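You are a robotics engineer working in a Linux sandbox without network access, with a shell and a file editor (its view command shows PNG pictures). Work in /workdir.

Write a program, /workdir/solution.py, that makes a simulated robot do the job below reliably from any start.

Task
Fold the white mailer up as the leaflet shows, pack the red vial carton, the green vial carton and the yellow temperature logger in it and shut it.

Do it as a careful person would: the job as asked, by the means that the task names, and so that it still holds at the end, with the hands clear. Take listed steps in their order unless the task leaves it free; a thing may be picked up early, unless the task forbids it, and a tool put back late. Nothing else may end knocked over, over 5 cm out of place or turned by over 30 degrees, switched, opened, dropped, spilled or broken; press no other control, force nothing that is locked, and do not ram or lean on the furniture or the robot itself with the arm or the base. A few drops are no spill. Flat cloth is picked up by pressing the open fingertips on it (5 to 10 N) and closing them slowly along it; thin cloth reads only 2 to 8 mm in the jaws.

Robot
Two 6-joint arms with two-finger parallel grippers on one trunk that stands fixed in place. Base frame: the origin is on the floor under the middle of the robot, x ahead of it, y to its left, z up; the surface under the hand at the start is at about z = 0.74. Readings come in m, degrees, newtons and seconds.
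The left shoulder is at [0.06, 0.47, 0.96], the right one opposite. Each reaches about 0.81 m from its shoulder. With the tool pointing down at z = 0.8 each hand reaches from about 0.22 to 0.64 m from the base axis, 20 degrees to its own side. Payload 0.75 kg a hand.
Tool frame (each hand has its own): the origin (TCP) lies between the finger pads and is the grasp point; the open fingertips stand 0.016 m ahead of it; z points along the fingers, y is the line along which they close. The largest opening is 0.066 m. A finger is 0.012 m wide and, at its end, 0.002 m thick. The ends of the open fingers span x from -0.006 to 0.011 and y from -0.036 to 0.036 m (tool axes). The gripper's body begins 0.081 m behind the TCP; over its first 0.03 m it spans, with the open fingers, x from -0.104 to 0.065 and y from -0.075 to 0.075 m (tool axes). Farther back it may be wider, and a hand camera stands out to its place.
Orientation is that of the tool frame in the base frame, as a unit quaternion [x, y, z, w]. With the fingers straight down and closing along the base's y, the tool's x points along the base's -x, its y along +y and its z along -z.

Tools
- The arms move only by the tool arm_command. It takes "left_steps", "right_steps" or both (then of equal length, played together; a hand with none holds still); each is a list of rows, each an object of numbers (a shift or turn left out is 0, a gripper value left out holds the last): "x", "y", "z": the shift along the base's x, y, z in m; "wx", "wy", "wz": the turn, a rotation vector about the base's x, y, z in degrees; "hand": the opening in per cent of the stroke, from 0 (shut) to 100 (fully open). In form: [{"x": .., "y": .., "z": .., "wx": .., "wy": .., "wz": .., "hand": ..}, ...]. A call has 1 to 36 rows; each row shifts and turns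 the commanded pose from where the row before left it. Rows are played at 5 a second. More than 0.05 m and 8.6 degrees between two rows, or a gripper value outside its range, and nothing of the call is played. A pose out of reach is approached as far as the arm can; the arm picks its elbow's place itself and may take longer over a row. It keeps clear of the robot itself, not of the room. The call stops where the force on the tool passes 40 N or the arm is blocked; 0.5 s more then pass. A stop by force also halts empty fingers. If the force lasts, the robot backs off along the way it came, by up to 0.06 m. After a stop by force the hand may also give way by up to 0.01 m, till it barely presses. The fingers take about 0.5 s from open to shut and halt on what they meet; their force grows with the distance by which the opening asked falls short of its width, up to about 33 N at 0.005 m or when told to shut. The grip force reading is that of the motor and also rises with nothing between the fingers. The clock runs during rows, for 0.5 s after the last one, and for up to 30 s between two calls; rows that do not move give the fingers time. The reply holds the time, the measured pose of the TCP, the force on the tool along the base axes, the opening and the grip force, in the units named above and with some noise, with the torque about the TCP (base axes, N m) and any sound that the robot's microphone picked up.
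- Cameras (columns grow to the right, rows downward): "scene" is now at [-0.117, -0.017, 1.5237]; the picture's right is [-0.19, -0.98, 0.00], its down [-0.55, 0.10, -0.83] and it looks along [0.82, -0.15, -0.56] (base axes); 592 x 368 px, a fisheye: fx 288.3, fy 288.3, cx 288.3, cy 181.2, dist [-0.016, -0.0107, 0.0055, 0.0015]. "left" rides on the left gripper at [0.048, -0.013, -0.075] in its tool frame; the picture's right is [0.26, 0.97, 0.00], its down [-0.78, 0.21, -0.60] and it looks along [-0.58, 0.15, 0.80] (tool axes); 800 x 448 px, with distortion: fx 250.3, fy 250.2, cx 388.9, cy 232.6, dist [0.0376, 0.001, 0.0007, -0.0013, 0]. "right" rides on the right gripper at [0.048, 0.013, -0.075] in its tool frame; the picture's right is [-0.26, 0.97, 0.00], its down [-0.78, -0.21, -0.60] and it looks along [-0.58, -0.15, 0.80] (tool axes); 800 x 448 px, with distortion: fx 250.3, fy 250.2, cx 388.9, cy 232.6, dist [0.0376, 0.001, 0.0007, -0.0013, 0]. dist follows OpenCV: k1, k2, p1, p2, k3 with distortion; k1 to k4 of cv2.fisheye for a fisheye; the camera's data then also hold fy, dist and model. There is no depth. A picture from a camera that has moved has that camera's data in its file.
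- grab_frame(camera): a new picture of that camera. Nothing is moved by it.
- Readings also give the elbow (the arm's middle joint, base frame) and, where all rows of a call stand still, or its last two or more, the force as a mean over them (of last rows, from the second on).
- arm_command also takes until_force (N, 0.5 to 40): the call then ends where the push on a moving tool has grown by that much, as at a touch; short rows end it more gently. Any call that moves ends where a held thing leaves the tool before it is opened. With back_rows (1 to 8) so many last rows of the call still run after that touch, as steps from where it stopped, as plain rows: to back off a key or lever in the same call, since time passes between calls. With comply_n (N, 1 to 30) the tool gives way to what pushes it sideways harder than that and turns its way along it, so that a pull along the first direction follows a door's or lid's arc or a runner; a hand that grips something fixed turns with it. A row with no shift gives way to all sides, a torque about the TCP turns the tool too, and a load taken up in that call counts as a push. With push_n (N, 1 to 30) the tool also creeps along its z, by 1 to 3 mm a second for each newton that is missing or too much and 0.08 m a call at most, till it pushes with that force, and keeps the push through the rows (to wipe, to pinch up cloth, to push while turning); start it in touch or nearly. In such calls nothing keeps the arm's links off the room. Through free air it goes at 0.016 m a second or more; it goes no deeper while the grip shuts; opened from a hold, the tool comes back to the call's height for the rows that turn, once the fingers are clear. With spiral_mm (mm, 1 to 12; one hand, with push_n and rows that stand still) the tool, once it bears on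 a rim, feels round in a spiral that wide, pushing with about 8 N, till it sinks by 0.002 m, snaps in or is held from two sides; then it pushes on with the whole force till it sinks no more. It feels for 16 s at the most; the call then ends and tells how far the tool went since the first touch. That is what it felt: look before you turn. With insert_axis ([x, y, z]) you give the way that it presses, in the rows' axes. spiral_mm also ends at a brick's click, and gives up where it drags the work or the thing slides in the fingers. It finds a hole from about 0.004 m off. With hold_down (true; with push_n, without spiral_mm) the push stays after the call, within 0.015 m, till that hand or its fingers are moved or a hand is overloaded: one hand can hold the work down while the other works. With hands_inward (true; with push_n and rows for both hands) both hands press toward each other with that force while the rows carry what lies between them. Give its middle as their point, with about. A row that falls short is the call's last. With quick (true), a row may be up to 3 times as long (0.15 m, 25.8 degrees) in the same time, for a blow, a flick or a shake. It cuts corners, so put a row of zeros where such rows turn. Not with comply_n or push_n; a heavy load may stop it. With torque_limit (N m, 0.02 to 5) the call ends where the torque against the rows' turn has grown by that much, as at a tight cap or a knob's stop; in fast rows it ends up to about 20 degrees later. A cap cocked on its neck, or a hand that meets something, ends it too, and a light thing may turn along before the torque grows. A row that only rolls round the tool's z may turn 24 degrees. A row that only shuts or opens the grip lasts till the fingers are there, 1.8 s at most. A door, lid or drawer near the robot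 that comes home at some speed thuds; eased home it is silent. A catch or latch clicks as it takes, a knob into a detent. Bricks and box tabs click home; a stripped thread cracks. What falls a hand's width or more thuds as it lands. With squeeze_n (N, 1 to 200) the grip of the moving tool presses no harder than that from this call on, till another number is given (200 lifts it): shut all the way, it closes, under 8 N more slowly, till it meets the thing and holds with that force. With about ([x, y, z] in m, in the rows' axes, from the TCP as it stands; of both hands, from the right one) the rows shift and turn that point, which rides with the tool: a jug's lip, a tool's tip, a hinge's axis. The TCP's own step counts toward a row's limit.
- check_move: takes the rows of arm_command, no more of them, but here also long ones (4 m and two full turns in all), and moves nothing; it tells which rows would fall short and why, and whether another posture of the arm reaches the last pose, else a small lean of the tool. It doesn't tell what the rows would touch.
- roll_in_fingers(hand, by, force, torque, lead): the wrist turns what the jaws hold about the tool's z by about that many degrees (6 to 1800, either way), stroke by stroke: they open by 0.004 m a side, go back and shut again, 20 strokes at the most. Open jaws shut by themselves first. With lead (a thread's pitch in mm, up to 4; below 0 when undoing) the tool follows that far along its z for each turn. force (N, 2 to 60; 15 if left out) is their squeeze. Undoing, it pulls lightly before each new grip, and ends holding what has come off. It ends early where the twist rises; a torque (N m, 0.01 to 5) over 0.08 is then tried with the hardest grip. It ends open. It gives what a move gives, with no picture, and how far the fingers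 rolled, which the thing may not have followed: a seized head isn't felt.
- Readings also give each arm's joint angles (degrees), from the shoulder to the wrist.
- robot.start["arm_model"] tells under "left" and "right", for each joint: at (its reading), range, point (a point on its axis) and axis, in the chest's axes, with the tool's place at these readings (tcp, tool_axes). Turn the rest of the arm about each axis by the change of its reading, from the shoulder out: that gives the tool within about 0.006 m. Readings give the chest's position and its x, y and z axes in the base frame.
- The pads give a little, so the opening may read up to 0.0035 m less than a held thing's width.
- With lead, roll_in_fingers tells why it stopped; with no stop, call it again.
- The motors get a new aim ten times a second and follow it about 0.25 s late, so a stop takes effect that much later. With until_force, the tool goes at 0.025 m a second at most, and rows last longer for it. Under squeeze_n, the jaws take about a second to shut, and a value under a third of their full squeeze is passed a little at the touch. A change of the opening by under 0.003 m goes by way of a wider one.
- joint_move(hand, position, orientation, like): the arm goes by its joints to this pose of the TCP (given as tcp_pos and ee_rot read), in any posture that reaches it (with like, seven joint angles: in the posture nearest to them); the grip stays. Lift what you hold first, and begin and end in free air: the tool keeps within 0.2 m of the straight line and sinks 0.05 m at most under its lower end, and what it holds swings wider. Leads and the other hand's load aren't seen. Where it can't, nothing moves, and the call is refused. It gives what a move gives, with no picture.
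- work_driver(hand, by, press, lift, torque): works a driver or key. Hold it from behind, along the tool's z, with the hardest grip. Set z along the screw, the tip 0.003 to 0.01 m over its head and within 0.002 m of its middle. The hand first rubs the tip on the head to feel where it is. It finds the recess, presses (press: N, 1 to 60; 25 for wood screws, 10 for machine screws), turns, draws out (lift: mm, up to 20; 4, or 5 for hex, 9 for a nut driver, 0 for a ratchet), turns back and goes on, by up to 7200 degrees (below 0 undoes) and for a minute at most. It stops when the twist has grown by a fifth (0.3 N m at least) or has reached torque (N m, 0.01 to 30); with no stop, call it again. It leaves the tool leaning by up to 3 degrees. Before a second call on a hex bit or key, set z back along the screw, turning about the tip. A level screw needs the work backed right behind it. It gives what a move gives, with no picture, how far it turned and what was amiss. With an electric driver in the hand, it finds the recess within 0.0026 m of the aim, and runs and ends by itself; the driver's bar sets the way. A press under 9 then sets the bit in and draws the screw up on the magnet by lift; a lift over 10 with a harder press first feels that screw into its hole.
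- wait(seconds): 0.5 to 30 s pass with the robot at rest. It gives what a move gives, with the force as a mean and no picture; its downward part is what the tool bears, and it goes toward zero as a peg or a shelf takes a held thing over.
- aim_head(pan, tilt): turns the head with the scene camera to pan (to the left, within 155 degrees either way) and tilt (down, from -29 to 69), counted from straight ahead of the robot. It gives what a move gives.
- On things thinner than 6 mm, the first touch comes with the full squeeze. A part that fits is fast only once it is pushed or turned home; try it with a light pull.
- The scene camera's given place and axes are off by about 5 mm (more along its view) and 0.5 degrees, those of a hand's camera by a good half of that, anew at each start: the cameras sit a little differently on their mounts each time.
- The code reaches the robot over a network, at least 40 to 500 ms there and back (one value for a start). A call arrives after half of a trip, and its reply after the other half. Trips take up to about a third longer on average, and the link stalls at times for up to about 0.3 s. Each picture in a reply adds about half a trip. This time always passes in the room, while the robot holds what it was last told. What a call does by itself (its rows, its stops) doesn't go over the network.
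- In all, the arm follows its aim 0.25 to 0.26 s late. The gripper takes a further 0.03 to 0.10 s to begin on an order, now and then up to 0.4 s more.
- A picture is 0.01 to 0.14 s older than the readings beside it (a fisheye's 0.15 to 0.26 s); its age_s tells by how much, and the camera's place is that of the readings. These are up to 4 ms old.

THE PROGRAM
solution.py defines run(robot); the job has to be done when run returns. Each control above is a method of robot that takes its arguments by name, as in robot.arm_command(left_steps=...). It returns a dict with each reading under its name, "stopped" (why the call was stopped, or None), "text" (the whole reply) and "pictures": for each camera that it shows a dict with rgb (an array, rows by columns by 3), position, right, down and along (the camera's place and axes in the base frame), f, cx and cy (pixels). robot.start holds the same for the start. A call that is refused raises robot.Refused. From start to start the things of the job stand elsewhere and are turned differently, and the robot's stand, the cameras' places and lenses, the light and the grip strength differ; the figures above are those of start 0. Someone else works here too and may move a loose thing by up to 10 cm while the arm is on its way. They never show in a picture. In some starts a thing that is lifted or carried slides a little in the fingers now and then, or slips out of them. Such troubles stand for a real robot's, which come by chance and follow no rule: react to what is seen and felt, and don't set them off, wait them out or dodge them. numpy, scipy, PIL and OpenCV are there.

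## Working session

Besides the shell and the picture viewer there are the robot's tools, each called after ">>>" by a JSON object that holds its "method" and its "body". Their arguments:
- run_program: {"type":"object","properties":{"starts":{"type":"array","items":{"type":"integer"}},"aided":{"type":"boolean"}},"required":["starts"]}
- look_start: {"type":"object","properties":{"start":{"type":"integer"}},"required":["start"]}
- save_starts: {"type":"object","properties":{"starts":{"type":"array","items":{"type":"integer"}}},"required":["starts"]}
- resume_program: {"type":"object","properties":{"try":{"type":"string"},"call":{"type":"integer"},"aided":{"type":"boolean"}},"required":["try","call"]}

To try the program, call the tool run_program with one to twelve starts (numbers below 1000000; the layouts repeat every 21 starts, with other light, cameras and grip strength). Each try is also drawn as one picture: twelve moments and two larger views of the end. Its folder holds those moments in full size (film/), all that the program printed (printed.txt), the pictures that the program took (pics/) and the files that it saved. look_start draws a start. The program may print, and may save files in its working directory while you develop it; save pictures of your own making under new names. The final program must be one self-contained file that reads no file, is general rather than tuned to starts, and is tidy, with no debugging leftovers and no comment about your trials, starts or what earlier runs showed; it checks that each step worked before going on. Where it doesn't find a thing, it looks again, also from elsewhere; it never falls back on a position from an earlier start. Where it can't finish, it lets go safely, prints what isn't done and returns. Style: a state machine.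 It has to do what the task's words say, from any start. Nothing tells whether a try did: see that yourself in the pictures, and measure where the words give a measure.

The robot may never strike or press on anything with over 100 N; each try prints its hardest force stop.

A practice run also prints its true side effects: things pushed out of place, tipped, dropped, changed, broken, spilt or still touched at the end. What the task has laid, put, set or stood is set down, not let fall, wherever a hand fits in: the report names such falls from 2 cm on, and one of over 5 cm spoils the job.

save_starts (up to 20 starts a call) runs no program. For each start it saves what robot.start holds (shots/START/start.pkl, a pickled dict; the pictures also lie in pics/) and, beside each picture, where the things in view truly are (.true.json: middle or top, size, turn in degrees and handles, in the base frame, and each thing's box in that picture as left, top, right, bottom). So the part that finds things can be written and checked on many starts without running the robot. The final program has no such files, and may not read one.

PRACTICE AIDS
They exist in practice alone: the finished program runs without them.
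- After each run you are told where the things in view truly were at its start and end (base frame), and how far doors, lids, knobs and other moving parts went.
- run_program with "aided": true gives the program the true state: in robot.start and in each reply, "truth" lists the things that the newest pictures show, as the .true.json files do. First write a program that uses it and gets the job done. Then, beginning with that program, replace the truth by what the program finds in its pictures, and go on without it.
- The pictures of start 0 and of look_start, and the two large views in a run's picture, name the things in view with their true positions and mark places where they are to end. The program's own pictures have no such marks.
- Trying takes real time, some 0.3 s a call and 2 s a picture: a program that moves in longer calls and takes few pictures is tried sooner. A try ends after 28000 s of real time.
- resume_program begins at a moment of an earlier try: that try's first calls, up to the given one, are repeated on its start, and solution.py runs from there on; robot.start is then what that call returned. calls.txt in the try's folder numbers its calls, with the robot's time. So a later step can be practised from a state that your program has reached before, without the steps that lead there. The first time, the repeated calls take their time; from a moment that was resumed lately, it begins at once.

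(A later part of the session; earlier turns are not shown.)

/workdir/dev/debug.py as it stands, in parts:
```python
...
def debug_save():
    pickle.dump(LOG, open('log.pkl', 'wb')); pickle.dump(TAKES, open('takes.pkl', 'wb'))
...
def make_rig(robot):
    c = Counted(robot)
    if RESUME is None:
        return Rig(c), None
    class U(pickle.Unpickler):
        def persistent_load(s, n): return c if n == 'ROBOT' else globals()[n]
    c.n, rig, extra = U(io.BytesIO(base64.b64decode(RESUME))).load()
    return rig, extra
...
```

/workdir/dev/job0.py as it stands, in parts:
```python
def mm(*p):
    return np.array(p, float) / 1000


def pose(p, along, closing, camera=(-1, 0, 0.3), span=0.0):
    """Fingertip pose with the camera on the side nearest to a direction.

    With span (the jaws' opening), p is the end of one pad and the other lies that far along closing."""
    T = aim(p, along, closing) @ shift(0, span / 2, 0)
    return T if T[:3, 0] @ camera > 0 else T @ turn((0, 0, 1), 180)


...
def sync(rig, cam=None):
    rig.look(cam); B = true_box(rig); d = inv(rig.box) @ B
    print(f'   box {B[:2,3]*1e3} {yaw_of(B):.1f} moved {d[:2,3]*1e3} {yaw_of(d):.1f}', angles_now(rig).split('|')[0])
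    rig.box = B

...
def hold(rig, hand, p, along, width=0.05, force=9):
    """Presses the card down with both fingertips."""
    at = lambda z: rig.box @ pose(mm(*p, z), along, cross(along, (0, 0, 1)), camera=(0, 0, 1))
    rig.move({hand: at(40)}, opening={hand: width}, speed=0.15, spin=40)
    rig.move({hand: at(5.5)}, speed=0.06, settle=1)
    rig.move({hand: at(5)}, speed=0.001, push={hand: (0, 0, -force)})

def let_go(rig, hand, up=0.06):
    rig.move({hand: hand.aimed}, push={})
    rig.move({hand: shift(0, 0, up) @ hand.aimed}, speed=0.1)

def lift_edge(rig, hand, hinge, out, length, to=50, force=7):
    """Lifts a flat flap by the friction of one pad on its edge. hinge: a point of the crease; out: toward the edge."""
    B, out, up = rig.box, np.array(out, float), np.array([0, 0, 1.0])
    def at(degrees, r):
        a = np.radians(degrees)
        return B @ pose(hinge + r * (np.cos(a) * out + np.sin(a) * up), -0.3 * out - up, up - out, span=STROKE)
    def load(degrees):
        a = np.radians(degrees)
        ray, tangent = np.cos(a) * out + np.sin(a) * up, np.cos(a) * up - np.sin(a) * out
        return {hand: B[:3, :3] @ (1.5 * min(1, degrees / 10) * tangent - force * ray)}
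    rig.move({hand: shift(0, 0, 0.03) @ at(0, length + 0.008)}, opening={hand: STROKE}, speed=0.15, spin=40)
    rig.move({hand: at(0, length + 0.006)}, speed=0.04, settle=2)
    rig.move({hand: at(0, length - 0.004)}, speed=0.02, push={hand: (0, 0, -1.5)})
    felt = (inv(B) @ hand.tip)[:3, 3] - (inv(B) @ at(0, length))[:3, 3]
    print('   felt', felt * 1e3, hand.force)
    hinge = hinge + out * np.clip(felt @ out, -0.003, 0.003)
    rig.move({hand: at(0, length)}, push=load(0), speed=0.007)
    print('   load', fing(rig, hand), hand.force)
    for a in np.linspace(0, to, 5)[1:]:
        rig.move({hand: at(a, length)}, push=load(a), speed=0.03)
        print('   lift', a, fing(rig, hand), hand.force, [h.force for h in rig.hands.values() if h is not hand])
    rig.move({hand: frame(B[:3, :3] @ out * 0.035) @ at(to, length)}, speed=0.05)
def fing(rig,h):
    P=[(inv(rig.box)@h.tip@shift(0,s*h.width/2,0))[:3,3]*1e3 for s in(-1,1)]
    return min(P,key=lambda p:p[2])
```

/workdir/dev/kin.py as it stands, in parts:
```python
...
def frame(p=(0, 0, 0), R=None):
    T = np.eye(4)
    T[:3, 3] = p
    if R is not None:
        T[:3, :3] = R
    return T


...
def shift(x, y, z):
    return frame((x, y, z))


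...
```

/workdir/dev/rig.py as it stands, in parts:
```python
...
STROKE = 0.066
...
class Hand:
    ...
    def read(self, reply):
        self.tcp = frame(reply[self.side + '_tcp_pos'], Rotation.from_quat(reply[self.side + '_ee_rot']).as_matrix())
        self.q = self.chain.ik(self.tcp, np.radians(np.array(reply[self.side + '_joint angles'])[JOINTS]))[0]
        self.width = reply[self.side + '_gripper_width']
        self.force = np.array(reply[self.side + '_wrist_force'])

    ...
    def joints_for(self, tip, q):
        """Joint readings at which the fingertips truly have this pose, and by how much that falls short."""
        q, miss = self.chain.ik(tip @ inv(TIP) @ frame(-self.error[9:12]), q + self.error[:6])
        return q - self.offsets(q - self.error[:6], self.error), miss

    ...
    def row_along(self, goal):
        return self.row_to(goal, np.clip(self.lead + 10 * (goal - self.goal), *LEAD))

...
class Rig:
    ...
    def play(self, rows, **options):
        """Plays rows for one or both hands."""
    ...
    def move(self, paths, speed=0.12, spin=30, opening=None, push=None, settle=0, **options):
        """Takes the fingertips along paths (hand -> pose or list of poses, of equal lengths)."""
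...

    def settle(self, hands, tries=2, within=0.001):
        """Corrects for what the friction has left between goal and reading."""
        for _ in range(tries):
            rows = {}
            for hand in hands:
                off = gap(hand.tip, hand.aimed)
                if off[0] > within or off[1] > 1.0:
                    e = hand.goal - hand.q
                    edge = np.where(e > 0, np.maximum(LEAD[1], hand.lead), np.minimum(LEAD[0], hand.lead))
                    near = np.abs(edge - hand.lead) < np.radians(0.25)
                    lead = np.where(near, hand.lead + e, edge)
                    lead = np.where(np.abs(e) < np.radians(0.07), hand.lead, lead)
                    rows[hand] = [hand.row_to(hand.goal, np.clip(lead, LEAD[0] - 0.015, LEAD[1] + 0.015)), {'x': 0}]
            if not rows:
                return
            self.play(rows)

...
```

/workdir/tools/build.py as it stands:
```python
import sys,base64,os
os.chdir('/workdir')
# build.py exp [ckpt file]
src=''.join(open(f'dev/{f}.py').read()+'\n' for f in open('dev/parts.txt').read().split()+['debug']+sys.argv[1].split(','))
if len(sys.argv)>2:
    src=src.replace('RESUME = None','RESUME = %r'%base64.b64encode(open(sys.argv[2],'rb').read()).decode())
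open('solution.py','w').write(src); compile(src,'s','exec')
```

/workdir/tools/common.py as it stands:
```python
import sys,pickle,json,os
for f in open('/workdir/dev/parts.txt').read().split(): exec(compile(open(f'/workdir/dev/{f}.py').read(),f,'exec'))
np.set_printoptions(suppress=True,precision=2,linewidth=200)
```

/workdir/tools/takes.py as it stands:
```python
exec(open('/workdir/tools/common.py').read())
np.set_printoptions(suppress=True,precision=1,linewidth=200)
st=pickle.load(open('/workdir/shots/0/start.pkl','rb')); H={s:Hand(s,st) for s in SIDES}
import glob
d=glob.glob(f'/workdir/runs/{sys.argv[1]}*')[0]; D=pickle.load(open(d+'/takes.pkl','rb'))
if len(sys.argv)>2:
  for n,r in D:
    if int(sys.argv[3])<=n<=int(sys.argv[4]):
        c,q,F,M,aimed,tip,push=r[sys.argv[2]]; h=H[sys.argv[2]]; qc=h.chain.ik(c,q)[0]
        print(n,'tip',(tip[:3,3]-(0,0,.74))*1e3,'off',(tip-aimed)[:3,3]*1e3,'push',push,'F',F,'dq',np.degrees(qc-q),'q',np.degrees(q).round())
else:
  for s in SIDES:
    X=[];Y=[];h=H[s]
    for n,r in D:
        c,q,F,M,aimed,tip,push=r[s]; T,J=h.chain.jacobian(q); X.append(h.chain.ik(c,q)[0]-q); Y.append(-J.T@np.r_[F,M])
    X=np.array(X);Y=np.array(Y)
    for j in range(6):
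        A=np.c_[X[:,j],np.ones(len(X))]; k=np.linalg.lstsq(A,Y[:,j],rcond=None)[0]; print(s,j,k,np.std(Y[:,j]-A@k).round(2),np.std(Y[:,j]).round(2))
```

>>> {"method": "resume_program", "body": {"try": "runs/009_start0", "call": 18, "aided": true}}

```text
start 0: the program ran to its end; ended at 90 s after 60 calls; force stops 0; side effects: none; picture: runs/022_start0/film.png
truly, at the start (base frame, m): white mailer middle [0.323, -0.028, 0.741], turned -106.0 degrees; red vial carton middle [0.319, 0.277, 0.756], turned -115.0 degrees; white mailer inside top [0.327, -0.029, 0.743], turned -106.0 degrees; green vial carton middle [0.436, 0.258, 0.756], turned -93.0 degrees; yellow temperature logger middle [0.35, -0.436, 0.749], turned -130.0 degrees; white mailer left wall top middle [0.367, 0.126, 0.741], turned to 0.0 degrees (shut 90.0, open 0.0); white mailer left outer wall middle [0.358, 0.092, 0.741], turned to -0.0 degrees (shut 90.0, open 0.0); white mailer left front ear middle [0.274, 0.105, 0.741], turned to -0.0 degrees (shut 90.0, open 0.0); white mailer left inner wall middle [0.377, 0.159, 0.741], turned to 0.0 degrees (shut 90.0, open 0.0); white mailer right back ear middle [0.372, -0.16, 0.741], turned to 0.0 degrees (shut 90.0, open 0.0); white mailer right outer wall middle [0.288, -0.148, 0.741], turned to -0.0 degrees (shut 90.0, open 0.0); white mailer right wall top middle [0.278, -0.181, 0.741], turned to 0.0 degrees (shut 90.0, open 0.0); white mailer left back ear middle [0.435, 0.058, 0.741], turned to 0.0 degrees (shut 90.0, open 0.0); white mailer right inner wall middle [0.269, -0.214, 0.741], turned to 0.0 degrees (shut 90.0, open 0.0); white mailer back wall middle [0.405, -0.051, 0.741], turned to -0.0 degrees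 (shut 90.0, open 0.0); white mailer front wall middle [0.241, -0.004, 0.741], turned to 0.0 degrees (shut 90.0, open 0.0)
truly, at the end (base frame, m): white mailer middle [0.345, -0.027, 0.742], turned -102.0 degrees; red vial carton middle [0.319, 0.277, 0.756], turned -115.0 degrees; white mailer inside top [0.349, -0.028, 0.743], turned -102.0 degrees; green vial carton middle [0.436, 0.258, 0.756], turned -93.0 degrees; yellow temperature logger middle [0.35, -0.436, 0.749], turned -130.0 degrees; white mailer left inner wall middle [0.386, 0.162, 0.742], turned to -0.0 degrees (shut 90.0, open 0.0); white mailer left wall top middle [0.379, 0.129, 0.742], turned to -0.0 degrees (shut 90.0, open 0.0); white mailer left front ear middle [0.287, 0.102, 0.742], turned to 0.0 degrees (shut 90.0, open 0.0); white mailer right back ear middle [0.403, -0.156, 0.741], turned to 0.0 degrees (shut 90.0, open 0.0); white mailer right wall top middle [0.311, -0.183, 0.742], turned to 0.0 degrees (shut 90.0, open 0.0); white mailer right outer wall middle [0.318, -0.149, 0.742], turned to 0.0 degrees (shut 90.0, open 0.0); white mailer right inner wall middle [0.304, -0.217, 0.742], turned to 0.0 degrees (shut 90.0, open 0.0); white mailer left outer wall middle [0.371, 0.095, 0.742], turned to 0.0 degrees (shut 90.0, open 0.0); white mailer right lid wing middle [0.488, -0.166, 0.742], turned to 0.2 degrees (shut 90.0, open 0.0); white mailer right front ear middle [0.239, -0.121, 0.742], turned to 0.0 degrees (shut 90.0, open 0.0); white mailer back wall middle [0.429, -0.045, 0.741], turned to 0.0 degrees (shut 90.0, open 0.0)
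truly, parts that move: white mailer left wall top turns from 90 (shut) to 0 (open) degrees: 0 at the start, 0 to 0 on the way, -0 at the end; white mailer left outer wall turns from 90 (shut) to 0 (open) degrees: -0 at the start, -0 to 0.1 on the way, 0 at the end; white mailer left front ear turns from 90 (shut) to 0 (open) degrees: -0 at the start, -0 to -0 on the way, 0 at the end; white mailer left inner wall turns from 90 (shut) to 0 (open) degrees: 0 at the start, 0 to 0 on the way, -0 at the end; white mailer right back ear turns from 90 (shut) to 0 (open) degrees: 0 at the start, 0 to 12.3 on the way, 0 at the end; white mailer right outer wall turns from 90 (shut) to 0 (open) degrees: -0 at the start, -0 to 0.2 on the way, 0 at the end; white mailer right wall top turns from 90 (shut) to 0 (open) degrees: 0 at the start, 0 to 0 on the way, 0 at the end; white mailer left back ear turns from 90 (shut) to 0 (open) degrees: 0 at the start, 0 to 0 on the way, 0 at the end
short [array([-2. , -0.8, -2.7]), array([-1.5,  1.2, -1.7])] [array([-8.2,  7.7,  7.9]), array([-8.3, -5.3,  5.2])]
   box [344.9 -34.4] -13.0 moved [-6.   4.6] -3.0  
CHECKPOINT drag 27 t 36.2
   felt [-0.8 -3.7 -2.4] [-14.1 -16.2  12.8]
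   load [  87.1 -137.7   -0.6] [ 8.3 -1.9 -5.1]
   lift 12.5 [  86.8 -137.2   10. ] [ 1.5 -8.7 -6.6] [array([ 2.8, -1.3, 14.1])]
   lift 25.0 [  79.  -127.4   20.1] [-0.1 -1.8 -7.4] [array([ 3.7, -1.2, 14.6])]
   lift 37.5 [  77.8 -124.3   26.2] [-0.4 -1.3 -7.3] [array([ 2.9, -2.4, 13.6])]
   lift 50.0 [  77.6 -119.8   32.7] [-2.5 -1.7 -6.3] [array([ 3.1, -1.9, 13.6])]
   box [346.7 -30.3] -12.1 moved [0.9 4.5] 0.9  
   box [346.4 -30.6] -12.1 moved [-0.2 -0.4] 0.0  
CHECKPOINT ear 50 t 63.0
   box [346.2 -29.9] -12.1 moved [-0.4  0.6] 0.0  
[ 95.7 -94.1   9.3]
   box [346.2 -29.8] -12.1 moved [-0.   0.1] -0.0  
50 [ 88.5 -76.   31.9] [ 8.9  4.6 -8.1]
   box [346.2 -29.9] -12.1 moved [ 0.  -0.1] 0.0  
80 [ 66.9 -76.4  44.8] [ 7.9  6.  -7.5]
   box [346.3 -29.9] -12.1 moved [0.1 0.1] -0.0  
115 [ 36.9 -75.1  44.4] [ 6.5  5.9 -8.9]
   box [346.3 -30.1] -12.1 moved [ 0.  -0.2] 0.0  
CHECKPOINT up 62 t 76.4
   box [345.1 -27. ] -12.2 moved [-1.8  2.8] -0.1  
140 [ 22.3 -76.4  34.6] [3.1 1.1 4.7]
   box [345.1 -27. ] -12.2 moved [0. 0.] 0.0  
160 [ 12.2 -77.1  20.3] [3.3 2.3 5.1]
   box [345.1 -27. ] -12.2 moved [0. 0.] 0.0  
175 [  9.  -77.4   7.3] [-3.6 -5.   6.5]
   box [345.1 -27. ] -12.2 moved [0. 0.] 0.0  
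130 [ 27.8 -78.7  37.9] [-2.4 -1.6 -8.1]
   box [345.  -27.1] -12.2 moved [-0.1 -0.1] -0.1  
80 [ 67.1 -78.2  46.3] [-7.7 -4.7  4.4]
   box [344.9 -27.1] -12.2 moved [-0.1 -0. ] 0.0  
   box [344.9 -27.1] -12.2 moved [ 0. -0.] -0.0  
   box [344.9 -27.1] -12.2 moved [0. 0.] -0.0  
CHECKPOINT back 78 t 89.9
```

```bash
cd /workdir && python3 - <<'E'
s=open('dev/job0.py').read()
a=s.index('def lift_edge'); b=s.index('def fing')
s=s[:a]+'''def lift_edge(rig, hand, hinge, out, length, to=50, force=7, lean=0.3, rows=5, inward=0.0, probe=None):
    """Lifts a flat flap by the friction of one pad on its edge. hinge: a point of the crease; out: toward the edge."""
    B, out, up = rig.box, np.array(out, float), np.array([0, 0, 1.0])
    def at(degrees, r):
        a = np.radians(degrees)
        return B @ pose(hinge + r * (np.cos(a) * out + np.sin(a) * up), -lean * out - up, up - out, span=STROKE)
    def load(degrees):
        a = np.radians(degrees)
        ray, tangent = np.cos(a) * out + np.sin(a) * up, np.cos(a) * up - np.sin(a) * out
        return B[:3, :3] @ (1.5 * min(1, degrees / 10) * tangent - force * ray)
    rig.move({hand: shift(0, 0, 0.02) @ at(0, length + 0.008)}, opening={hand: STROKE}, speed=0.15, spin=40)
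    rig.move({hand: at(0, length + 0.006)}, speed=0.04, settle=2)
    steps = [(at(0, length + 0.002), (0, 0, -1.5)), (at(0, length - 0.002), (0, 0, -1.5)), (at(0, length - 0.002), load(0) / 2 + (0, 0, -1)), (at(0, length - 0.002), load(0))]
    rig.follow(hand, steps)
    print('   load', fing(rig, hand), hand.force, [h.force for h in rig.hands.values() if h is not hand], end='')
    rig.follow(hand, [(at(t * to, length - 0.002 - t * inward), load(t * to)) for t in np.arange(1, rows + 1) / rows])
    print(' top', fing(rig, hand), hand.force, [h.force for h in rig.hands.values() if h is not hand])
    if probe: probe()
    rig.move({hand: frame(B[:3, :3] @ out * 0.035) @ at(to, length)}, speed=0.05)
'''+s[b:]
open('dev/job0.py','w').write(s)
s=open('dev/rig.py').read()
s=s.replace("    def settle(self","""    def follow(self, hand, steps):
        \"\"\"One row for each (fingertip pose, push).\"\"\"
        rows = []
        for tip, push in steps:
            hand.push = np.array(push, float)
            rows.append(hand.row_along(hand.joints_for(tip, hand.goal)[0]))
        self.play({hand: rows})

    def settle(self""")
open('dev/rig.py','w').write(s)
E
cat > dev/e4.py <<'E'
def run(robot):
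  try:
    rig,_=make_rig(robot); L,R=rig.left,rig.right
    for hf in (9,13):
      hold(rig,L,(80,35),(0.0,-0.6,-0.82),force=hf); sync(rig,R)
      for kw in (dict(force=5),dict(force=7),dict(force=7,inward=0.003),dict(force=7,lean=0.1),dict(force=10),dict(force=7,rows=12)):
        print(hf,kw); kw.setdefault('rows',3)
        lift_edge(rig,R,mm(84,-90,0.6),(0,-1,0),0.049,to=28,probe=lambda:sync(rig,R),**kw)
        at=lambda z: rig.box@pose(mm(84,-128,z),(0,0.3,-1),(0,1,1),span=STROKE)
        rig.move({R:[at(30),at(3.5),at(30)]},speed=0.08); sync(rig,R)
      let_go(rig,L,0.03)
  finally: debug_save()
E
python3 tools/build.py job0,e4 runs/022_start0/ck_drag.pkl; python3 tools/takes.py 022
```

```text
left 0 [16.1  0.2] 0.59 0.59
left 1 [174.3   4.2] 1.81 4.01
left 2 [340.6   2.6] 1.2 2.88
left 3 [21.8 -0.1] 0.6 0.69
left 4 [117.4   0.1] 0.74 1.07
left 5 [ 4.2 -0.1] 0.12 0.14
right 0 [110.3   0.1] 0.61 0.85
right 1 [79.5  1.2] 0.98 1.66
right 2 [301.7   1.4] 1.12 2.33
right 3 [21.8  0. ] 0.37 0.4
right 4 [29.8  0.3] 1.13 1.14
right 5 [2.8 0. ] 0.08 0.08
```

>>> {"method": "resume_program", "body": {"try": "runs/022_start0", "call": 27, "aided": true}}

```text
start 0: the program ran to its end; ended at 181 s after 134 calls; force stops 0; side effects: none; picture: runs/023_start0/film.png
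truly, at the start (base frame, m): white mailer middle [0.323, -0.028, 0.741], turned -106.0 degrees; red vial carton middle [0.319, 0.277, 0.756], turned -115.0 degrees; white mailer inside top [0.327, -0.029, 0.743], turned -106.0 degrees; green vial carton middle [0.436, 0.258, 0.756], turned -93.0 degrees; yellow temperature logger middle [0.35, -0.436, 0.749], turned -130.0 degrees; white mailer left wall top middle [0.367, 0.126, 0.741], turned to 0.0 degrees (shut 90.0, open 0.0); white mailer left outer wall middle [0.358, 0.092, 0.741], turned to -0.0 degrees (shut 90.0, open 0.0); white mailer left front ear middle [0.274, 0.105, 0.741], turned to -0.0 degrees (shut 90.0, open 0.0); white mailer left inner wall middle [0.377, 0.159, 0.741], turned to 0.0 degrees (shut 90.0, open 0.0); white mailer right back ear middle [0.372, -0.16, 0.741], turned to 0.0 degrees (shut 90.0, open 0.0); white mailer right outer wall middle [0.288, -0.148, 0.741], turned to -0.0 degrees (shut 90.0, open 0.0); white mailer right wall top middle [0.278, -0.181, 0.741], turned to 0.0 degrees (shut 90.0, open 0.0); white mailer left back ear middle [0.435, 0.058, 0.741], turned to 0.0 degrees (shut 90.0, open 0.0); white mailer right inner wall middle [0.269, -0.214, 0.741], turned to 0.0 degrees (shut 90.0, open 0.0); white mailer back wall middle [0.405, -0.051, 0.741], turned to -0.0 degrees (shut 90.0, open 0.0); white mailer front wall middle [0.241, -0.004, 0.741], turned to 0.0 degrees (shut 90.0, open 0.0)
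truly, at the end (base frame, m): white mailer middle [0.349, -0.03, 0.742], turned -102.0 degrees; red vial carton middle [0.319, 0.277, 0.756], turned -115.0 degrees; white mailer inside top [0.353, -0.031, 0.743], turned -102.0 degrees; green vial carton middle [0.436, 0.258, 0.756], turned -93.0 degrees; yellow temperature logger middle [0.35, -0.436, 0.749], turned -130.0 degrees; white mailer right back ear middle [0.408, -0.157, 0.75], turned to 20.1 degrees (shut 90.0, open 0.0); white mailer back wall middle [0.433, -0.048, 0.741], turned to 0.0 degrees (shut 90.0, open 0.0); white mailer left back ear middle [0.454, 0.064, 0.742], turned to 0.1 degrees (shut 90.0, open 0.0); white mailer right lid wing middle [0.493, -0.168, 0.742], turned to 0.0 degrees (shut 90.0, open 0.0); white mailer right outer wall middle [0.323, -0.153, 0.742], turned to 0.1 degrees (shut 90.0, open 0.0); white mailer left outer wall middle [0.374, 0.092, 0.742], turned to 0.4 degrees (shut 90.0, open 0.0); white mailer left lid wing middle [0.536, 0.038, 0.742], turned to 0.2 degrees (shut 90.0, open 0.0); white mailer lid middle [0.515, -0.065, 0.742], turned to 0.0 degrees (shut 90.0, open 0.0); white mailer right wall top middle [0.316, -0.187, 0.742], turned to -0.1 degrees (shut 90.0, open 0.0); white mailer left wall top middle [0.382, 0.126, 0.742], turned to -0.1 degrees (shut 90.0, open 0.0); white mailer right inner wall middle [0.309, -0.22, 0.742], turned to -0.0 degrees (shut 90.0, open 0.0)
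truly, parts that move: white mailer left wall top turns from 90 (shut) to 0 (open) degrees: 0 at the start, -0.1 to 0 on the way, -0.1 at the end; white mailer left outer wall turns from 90 (shut) to 0 (open) degrees: -0 at the start, -0 to 0.6 on the way, 0.4 at the end; white mailer left front ear turns from 90 (shut) to 0 (open) degrees: -0 at the start, -0 to -0 on the way, 0 at the end; white mailer left inner wall turns from 90 (shut) to 0 (open) degrees: 0 at the start, 0 to 0 on the way, -0 at the end; white mailer right back ear turns from 90 (shut) to 0 (open) degrees: 0 at the start, 0 to 53.9 on the way, 20.1 at the end; white mailer right outer wall turns from 90 (shut) to 0 (open) degrees: -0 at the start, -0 to 0.1 on the way, 0.1 at the end; white mailer right wall top turns from 90 (shut) to 0 (open) degrees: 0 at the start, -0.1 to 0 on the way, -0.1 at the end; white mailer left back ear turns from 90 (shut) to 0 (open) degrees: 0 at the start, 0 to 0.1 on the way, 0.1 at the end
 -123.7    2.7] [-4.9 -6.4  1.5] [array([-1.3,  3. , 22.3])] top [  76.9 -117.7   19.9] [-1.1 -1.7 -8. ] [array([-2. ,  3.4, 20.3])]
   box [348.5 -30.1] -12.6 moved [ 0.  -0.1] -0.0 right back ear=53 
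   box [348.5 -30.1] -12.6 moved [0. 0.] -0.0 right back ear=19 
9 {'force': 7, 'rows': 12}
   load [  81.3 -128.5    2.3] [-7.6 -8.6  3.3] [array([-2.2,  3. , 21.4])] top [  78.9 -122.3   19.7] [-0.8 -1.3 -8.5] [array([-1.9,  3. , 21.9])]
   box [348.6 -30. ] -12.7 moved [0.2 0.1] -0.1 right back ear=47 
   box [348.6 -30. ] -12.7 moved [0. 0.] 0.0 right back ear=19 
   box [348.2 -32.5] -12.5 moved [ 0.1 -2.5] 0.2 right back ear=19 
13 {'force': 5}
   load [  81.6 -132.8    0. ] [-3.4 -8.3  5.8] [array([ 7.3, -8.8, 23.5])] top [  79.5 -124.7   19.6] [-0.8 -1.3 -8.1] [array([ 7.5, -9.4, 23.5])]
   box [348.3 -32.1] -12.3 moved [0.1 0.5] 0.1 right back ear=44 
   box [348.3 -32.1] -12.3 moved [0. 0.] 0.0 right back ear=19 
13 {'force': 7}
   load [  80.7 -128.6    1.7] [-6.6 -9.2  5.2] [array([ 3.6, -7.8, 22.7])] top [  78.9 -122.6   19.2] [-0.5 -1.8 -9. ] [array([ 3.6, -6.6, 23.5])]
   box [348.2 -31.8] -12.3 moved [-0.2  0.2] 0.1 right back ear=47 
   box [348.2 -31.7] -12.3 moved [-0.   0.1] 0.0 right back ear=19 
13 {'force': 7, 'inward': 0.003}
   load [  81.8 -129.5    1.6] [-6.7 -6.9  2.5] [array([ 2. , -5.2, 25.4])] top [  78.7 -119.3   18. ] [-0.4 -2.2 -8.8] [array([ 1.5, -6. , 23.9])]
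   box [348.2 -31.1] -12.2 moved [-0.1  0.6] 0.0 right back ear=49 
   box [348.2 -31.1] -12.2 moved [0. 0.] -0.0 right back ear=19 
13 {'force': 7, 'lean': 0.1}
   load [  83.7 -136.    -0.3] [ -8.6 -18.1   7. ] [array([ 1.4, -1.6, 26.4])] top [  78.8 -119.7   20.1] [-1.5 -3.1 -6.5] [array([ 0.4, -2.8, 25.2])]
   box [349.  -29.5] -12.0 moved [0.5 1.8] 0.3 right back ear=53 left outer wall=1 
   box [349.  -29.5] -12.0 moved [0. 0.] -0.0 right back ear=20 left outer wall=1 
13 {'force': 10}
   load [  79.4 -124.8    2.9] [-6.  -7.6  3.6] [array([ 1.1, -2.4, 26.5])] top [  76.1 -117.9   20.1] [-1.4 -1.9 -8.6] [array([ 0.6, -2. , 24.9])]
   box [349.  -29.1] -11.9 moved [-0.1  0.4] 0.0 right back ear=53 
   box [349.  -29.1] -11.9 moved [0. 0.] -0.0 right back ear=20 
13 {'force': 7, 'rows': 12}
   load [  80.9 -128.5    1.9] [-6.3 -8.7  2.9] [array([ 0.2, -1.9, 24.7])] top [  78.6 -121.    19.6] [ 0.9 -0.9 -7.6] [array([ 0.1, -1.8, 25.1])]
   box [349.  -29.1] -11.9 moved [0. 0.] -0.0 right back ear=49 
   box [349.  -29.1] -11.9 moved [0. 0.] -0.0 right back ear=20
```

```bash
cd /workdir && head -c 3500 runs/023_start0/printed.txt
```

```text
   box [344.9 -34.4] -13.1 moved [0.  0.1] -0.1  
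9 {'force': 5}
   load [  83.1 -141.3   -0.8] [-10.7 -18.2   8.3] [array([-4.4,  5.4, 21.7])] top [  83.8 -138.1   14.5] [ -4.9 -15.5  -5.6] [array([-4.4,  4.7, 21.9])]
   box [346.3 -32.1] -12.9 moved [0.8 2.5] 0.2 right back ear=19 
   box [346.3 -32. ] -12.8 moved [0.1 0.1] 0.1 right back ear=4 
9 {'force': 7}
   load [  84.3 -140.9   -0.8] [-12.2 -23.3  10. ] [array([-2.3,  5.4, 21.9])] top [  84.6 -136.8   15.4] [ -5.8 -17.3  -0.9] [array([-1.8,  5.6, 22.7])]
   box [347.6 -30.1] -12.8 moved [0.8 2.1] -0.0 right back ear=24 
   box [347.6 -30.2] -12.8 moved [ 0.  -0.1] 0.0 right back ear=13 
9 {'force': 7, 'inward': 0.003}
   load [  82.7 -138.2   -0.7] [ -9.9 -20.    8.1] [array([-1.5,  5.9, 22.5])] top [  80.3 -121.1   18.3] [-0.1 -3.3 -6.8] [array([-1.6,  4.4, 22.1])]
   box [348.3 -30. ] -12.6 moved [0.6 0.3] 0.1 right back ear=47 
   box [348.3 -30. ] -12.6 moved [0. 0.] -0.0 right back ear=15 
9 {'force': 7, 'lean': 0.1}
   load [  83.8 -139.8   -1.4] [-10.6 -21.5   7.5] [array([-2.4,  4.7, 23.2])] top [  80.  -120.5   21. ] [-1.5 -3.9 -5.2] [array([-2.5,  4.1, 21.7])]
   box [348.5 -29.9] -12.6 moved [0.2 0.1] 0.1 right back ear=54 
   box [348.5 -29.9] -12.6 moved [0. 0.] 0.0 right back ear=18 
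9 {'force': 10}
   load [  79.8 -123.7    2.7] [-4.9 -6.4  1.5] [array([-1.3,  3. , 22.3])] top [  76.9 -117.7   19.9] [-1.1 -1.7 -8. ] [array([-2. ,  3.4, 20.3])]
   box [348.5 -30.1] -12.6 moved [ 0.  -0.1] -0.0 right back ear=53 
   box [348.5 -30.1] -12.6 moved [0. 0.] -0.0 right back ear=19 
9 {'force': 7, 'rows': 12}
   load [  81.3 -128.5    2.3] [-7.6 -8.6  3.3] [array([-2.2,  3. , 21.4])] top [  78.9 -122.3   19.7] [-0.8 -1.3 -8.5] [array([-1.9,  3. , 21.9])]
   box [348.6 -30. ] -12.7 moved [0.2 0.1] -0.1 right back ear=47 
   box [348.6 -30. ] -12.7 moved [0. 0.] 0.0 right back ear=19 
   box [348.2 -32.5] -12.5 moved [ 0.1 -2.5] 0.2 right back ear=19 
13 {'force': 5}
   load [  81.6 -132.8    0. ] [-3.4 -8.3  5.8] [array([ 7.3, -8.8, 23.5])] top [  79.5 -124.7   19.6] [-0.8 -1.3 -8.1] [array([ 7.5, -9.4, 23.5])]
   box [348.3 -32.1] -12.3 moved [0.1 0.5] 0.1 right back ear=44 
   box [348.3 -32.1] -12.3 moved [0. 0.] 0.0 right back ear=19 
13 {'force': 7}
   load [  80.7 -128.6    1.7] [-6.6 -9.2  5.2] [array([ 3.6, -7.8, 22.7])] top [  78.9 -122.6   19.2] [-0.5 -1.8 -9. ] [array([ 3.6, -6.6, 23.5])]
   box [348.2 -31.8] -12.3 moved [-0.2  0.2] 0.1 right back ear=47 
   box [348.2 -31.7] -12.3 moved [-0.   0.1] 0.0 right back ear=19 
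13 {'force': 7, 'inward': 0.003}
   load [  81.8 -129.5    1.6] [-6.7 -6.9  2.5] [array([ 2. , -5.2, 25.4])] top [  78.7 -119.3   18. ] [-0.4 -2.2 -8.8] [array([ 1.5, -6. , 23.9])]
   box [348.2 -31.1] -12.2 moved [-0.1  0.6] 0.0 right back ear=49 
   box [348.2 -31.1] -12.2 moved [0. 0.] -0.0 right back ear=19 
13 {'force': 7, 'lean': 0.1}
   load [  83.7 -136.    -0.3] [ -8.6 -18.1   7. ] [array([ 1.4, -1.6, 26.4])] top [  78.8 -119.7   20.1] [-1.5 -3.1 -6.5] [array([ 0.4, -2.8, 25.2])]
   box [349.  -29.5] -12.0 moved [0.5 1.8] 0.3 right back ear=53 left outer wall=1 
   box [349.  -29.5] -12.0 moved [0. 0.] -0.0 right back ear=20 left outer wall=1 
13 {'force': 10}
   load [  79.4 -124.8    2.9] [-6.  -7.6  3.6] [array([ 1.1, -2.4, 26.5])] top [  76.1 -117.9   20.1] [-1.4 -1.9 -8.6] [array([ 0.6, -2. , 24.9])]
   box [349.  -29.1] -11.9 moved [-0.1  0.4] 0.0 right back ear=53 
   box [349.  -29.1] -11.9 moved [0. 0.] -0.0 right back ear=20
```

```bash
cd /workdir && wc -l dev/*.py tools/*.py && cat dev/rig.py
```

```text
   37 dev/calib.py
   62 dev/debug.py
   14 dev/e1.py
    9 dev/e2.py
   25 dev/e3.py
   12 dev/e4.py
   19 dev/e5.py
  116 dev/job0.py
  104 dev/kin.py
   45 dev/lib0.py
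   99 dev/model.py
  210 dev/rig.py
  159 dev/view.py
    7 tools/build.py
   37 tools/cal.py
    3 tools/common.py
   17 tools/fric.py
   88 tools/geo.py
   13 tools/grip.py
   17 tools/mont.py
   18 tools/parts.py
   26 tools/rect.py
   15 tools/summ.py
   16 tools/t1.py
    4 tools/t2.py
    8 tools/t3.py
    9 tools/t4.py
   18 tools/takes.py
   31 tools/tips.py
   64 tools/vis0.py
 1302 total


# ---------------------------------------------------------------- the arms

TIP = shift(0.0034, 0, 0.016)        # the middle of the fingertips, in the tool frame
STROKE = 0.066
# How far a joint's command has to lead it, going down and going up in angle.
LEAD = np.radians([[-0.2, -1.85, -0.65, -0.2, -0.35, -0.3], [0.2, 0.0, 0.05, 0.3, 0.3, 0.3]])
STIFFNESS = np.array([130.0, 170, 230, 15, 45, 12])      # of the joints, N m/rad
# Errors of one arm: joint offsets, the camera's turn on its mount, the shift of the hand, sag of two joints.
ERROR_SIGMA = np.r_[np.radians([1, 1.5, 1.5, 2, 2, 2]), np.radians([0.3] * 3), [0.0015] * 3, np.radians([1.5] * 2)]


def aim(p, along, closing):
    """Fingertip pose: at p, the fingers pointing along a direction and closing along (about) another."""
    z = unit(along)
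    y = unit(np.asarray(closing, float) - z * np.dot(closing, z))
    return frame(p, np.array([cross(y, z), y, z]).T)


class Hand:
    """One arm: its readings, its command, and how its true pose differs from the read one."""

    def __init__(self, side, start):
        self.side = side
        self.sign = 1 if side == 'left' else -1
        self.chain = Chain(start['arm_model'][side], frame(start['chest position'], np.array(start['chest axes']).T))
        self.error = np.zeros(len(ERROR_SIGMA))
        self.read(start)
        self.mount = inv(self.tcp) @ View(start['pictures'][side]).reported
        self.mount_read = self.mount
        self.stopped()

    def read(self, reply):
        self.tcp = frame(reply[self.side + '_tcp_pos'], Rotation.from_quat(reply[self.side + '_ee_rot']).as_matrix())
        self.q = self.chain.ik(self.tcp, np.radians(np.array(reply[self.side + '_joint angles'])[JOINTS]))[0]
        self.width = reply[self.side + '_gripper_width']
        self.force = np.array(reply[self.side + '_wrist_force'])

    def offsets(self, q, error):
        _, points, axes = self.chain.links(q)
        lever = lambda j, k: cross(points[k] - points[j], (0, 0, -1)) @ axes[j]
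        sag = [0, error[12] * (lever(1, 2) + 2 * lever(1, 5) - 1.2), error[13] * (3 * lever(2, 5) - 0.8), 0, 0, 0]
        return error[:6] + sag

    def true_tcp(self, q, error=None):
        error = self.error if error is None else error
        return self.chain.fk(q + self.offsets(q, error)) @ frame(error[9:12])

    def camera(self, q, error=None):
        error = self.error if error is None else error
        turned = rotm(error[6:9])
        tip = TIP[:3, 3]
        return self.true_tcp(q, error) @ frame(tip - turned @ tip, turned) @ self.mount

    @property
    def tip(self):
        """True pose of the fingertips."""
        return self.true_tcp(self.q) @ TIP

    @property
    def aimed(self):
        """Where the fingertips were last told to be."""
        return self.true_tcp(self.goal) @ TIP

    def joints_for(self, tip, q):
        """Joint readings at which the fingertips truly have this pose, and by how much that falls short."""
        q, miss = self.chain.ik(tip @ inv(TIP) @ frame(-self.error[9:12]), q + self.error[:6])
        return q - self.offsets(q - self.error[:6], self.error), miss

    def row_to(self, goal, lead):
        """The row that commands these joint readings, with this lead over the friction."""
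        T, J = self.chain.jacobian(goal)
        load = J.T @ np.r_[self.push, cross(T[:3, :3] @ TIP[:3, 3], self.push)]
        T = self.chain.fk(goal + lead + load / STIFFNESS)
        d, w = T[:3, 3] - self.command[:3, 3], np.degrees(rotv(T @ inv(self.command)))
        self.command, self.goal, self.lead = T, goal, lead
        return {key: float(value) for key, value in zip(('x', 'y', 'z', 'wx', 'wy', 'wz'), np.r_[d, w])}

    def row_along(self, goal):
        return self.row_to(goal, np.clip(self.lead + 10 * (goal - self.goal), *LEAD))

    def stopped(self):
        self.command, self.goal, self.lead, self.push = self.tcp, self.q, np.zeros(6), np.zeros(3)


def split_long_rows(rows):
    """Cuts rows (hand -> list) that are longer than the robot takes into equal parts."""
    out = {hand: [] for hand in rows}
    for both in zip(*rows.values()):
        size = max(np.linalg.norm([row.get(key, 0) for key in keys]) / limit for row in both
                   for keys, limit in ((('x', 'y', 'z'), 0.049), (('wx', 'wy', 'wz'), 8.5)))
        parts = int(size) + 1
        for hand, row in zip(rows, both):
            out[hand] += [{key: value if key == 'hand' else value / parts for key, value in row.items()}] * parts
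    return out


class Trouble(Exception):
    """A step did not work."""


class Rig:
    """Both arms and the cameras."""

    def __init__(self, robot):
        self.robot = robot
        self.reply = robot.start
        self.hands = {side: Hand(side, robot.start) for side in SIDES}
        self.left, self.right = self.hands['left'], self.hands['right']

    def take(self, reply):
        self.reply = reply
        for hand in self.hands.values():
            hand.read(reply)
        debug_take(self)
        return reply

    def jump(self, hand, tip):
        """Goes by the joints through free air; afterwards the commanded pose is known exactly."""
        q, _ = hand.joints_for(tip, hand.q)
        T = hand.chain.fk(q)
        self.take(self.robot.joint_move(hand=hand.side, position=T[:3, 3].tolist(),
                                        orientation=Rotation.from_matrix(T[:3, :3]).as_quat().tolist(),
                                        like=np.degrees(np.insert(q, 2, 0)).tolist()))
        hand.command, hand.goal, hand.lead = T, hand.q, q - hand.q

    def play(self, rows, **options):
        """Plays rows for one or both hands."""
        rows = split_long_rows(rows)
        count = len(next(iter(rows.values())))
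        for first in range(0, count, 36):
            steps = {hand.side + '_steps': part[first:first + 36] for hand, part in rows.items()}
            reply = self.take(self.robot.arm_command(**steps, **options))
            why = reply['stopped'] or ('out of reach' if 'out of reach' in reply['text'] else None)
            if why:
                for hand in self.hands.values():
                    if reply['stopped'] or f'{hand.side} hand out of reach' in reply['text']:
                        hand.stopped()
                raise Trouble(f'the arm was stopped ({why})')

    def move(self, paths, speed=0.12, spin=30, opening=None, push=None, settle=0, **options):
        """Takes the fingertips along paths (hand -> pose or list of poses, of equal lengths)."""
        paths = {hand: [hand.aimed] + (path if isinstance(path, list) else [path]) for hand, path in paths.items()}
        legs = len(next(iter(paths.values()))) - 1
        cost = [max(max(d / speed, a / spin) for d, a in (gap(path[i], path[i + 1]) for path in paths.values()))
                for i in range(legs)]
        clock = np.r_[0, np.cumsum(np.array(cost) + 1e-6)]
        count = int(np.ceil(clock[-1] * 5))
        goals = {hand: [] for hand in paths}
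        for hand, path in paths.items():
            q = hand.goal
            for t in np.arange(1, count + 1) * clock[-1] / count:
                i = min(np.searchsorted(clock, t) - 1, legs - 1)
                q, miss = hand.joints_for(blend(path[i], path[i + 1], (t - clock[i]) / (clock[i + 1] - clock[i])), q)
                if miss > 0.003:
                    raise Trouble(f'the {hand.side} hand cannot reach {np.round(path[i + 1][:3, 3], 3)}')
                goals[hand].append(q)
        rows = {hand: [] for hand in paths}
        for hand in paths:
            before, after = hand.push, np.array((push or {}).get(hand, (0, 0, 0)), float)
            for i, q in enumerate(goals[hand]):
                hand.push = before + (after - before) * min(1, (i + 1) / min(count, 3))
                rows[hand].append(hand.row_along(q))
        for hand, width in (opening or {}).items():
            rows[hand][0]['hand'] = float(np.clip(100 * width / STROKE, 0, 100))
        self.play(rows, **options)
        self.settle(list(paths), settle)

    def follow(self, hand, steps):
        """One row for each (fingertip pose, push)."""
        rows = []
        for tip, push in steps:
            hand.push = np.array(push, float)
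            rows.append(hand.row_along(hand.joints_for(tip, hand.goal)[0]))
        self.play({hand: rows})

    def settle(self, hands, tries=2, within=0.001):
        """Corrects for what the friction has left between goal and reading."""
        for _ in range(tries):
            rows = {}
            for hand in hands:
                off = gap(hand.tip, hand.aimed)
                if off[0] > within or off[1] > 1.0:
                    e = hand.goal - hand.q
                    edge = np.where(e > 0, np.maximum(LEAD[1], hand.lead), np.minimum(LEAD[0], hand.lead))
                    near = np.abs(edge - hand.lead) < np.radians(0.25)
                    lead = np.where(near, hand.lead + e, edge)
                    lead = np.where(np.abs(e) < np.radians(0.07), hand.lead, lead)
                    rows[hand] = [hand.row_to(hand.goal, np.clip(lead, LEAD[0] - 0.015, LEAD[1] + 0.015)), {'x': 0}]
            if not rows:
                return
            self.play(rows)

    def grip(self, widths, **options):
        self.play({hand: [{'hand': float(np.clip(100 * w / STROKE, 0, 100))}, {'x': 0}] for hand, w in widths.items()},
                  **options)

    def look(self, hand=None):
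        """A picture from a hand (with the camera's true pose) or from the head."""
        name = hand.side if hand else 'scene'
        reply = self.robot.grab_frame(camera=name)
        view = View(reply['pictures'][name])
        view.hand = hand
        if hand:
            view.q = hand.chain.ik(view.reported @ inv(hand.mount_read), hand.q)[0]
            view.pose = hand.camera(view.q)
            view.opening = hand.width
        debug_view(self, view, reply)
        return view
```

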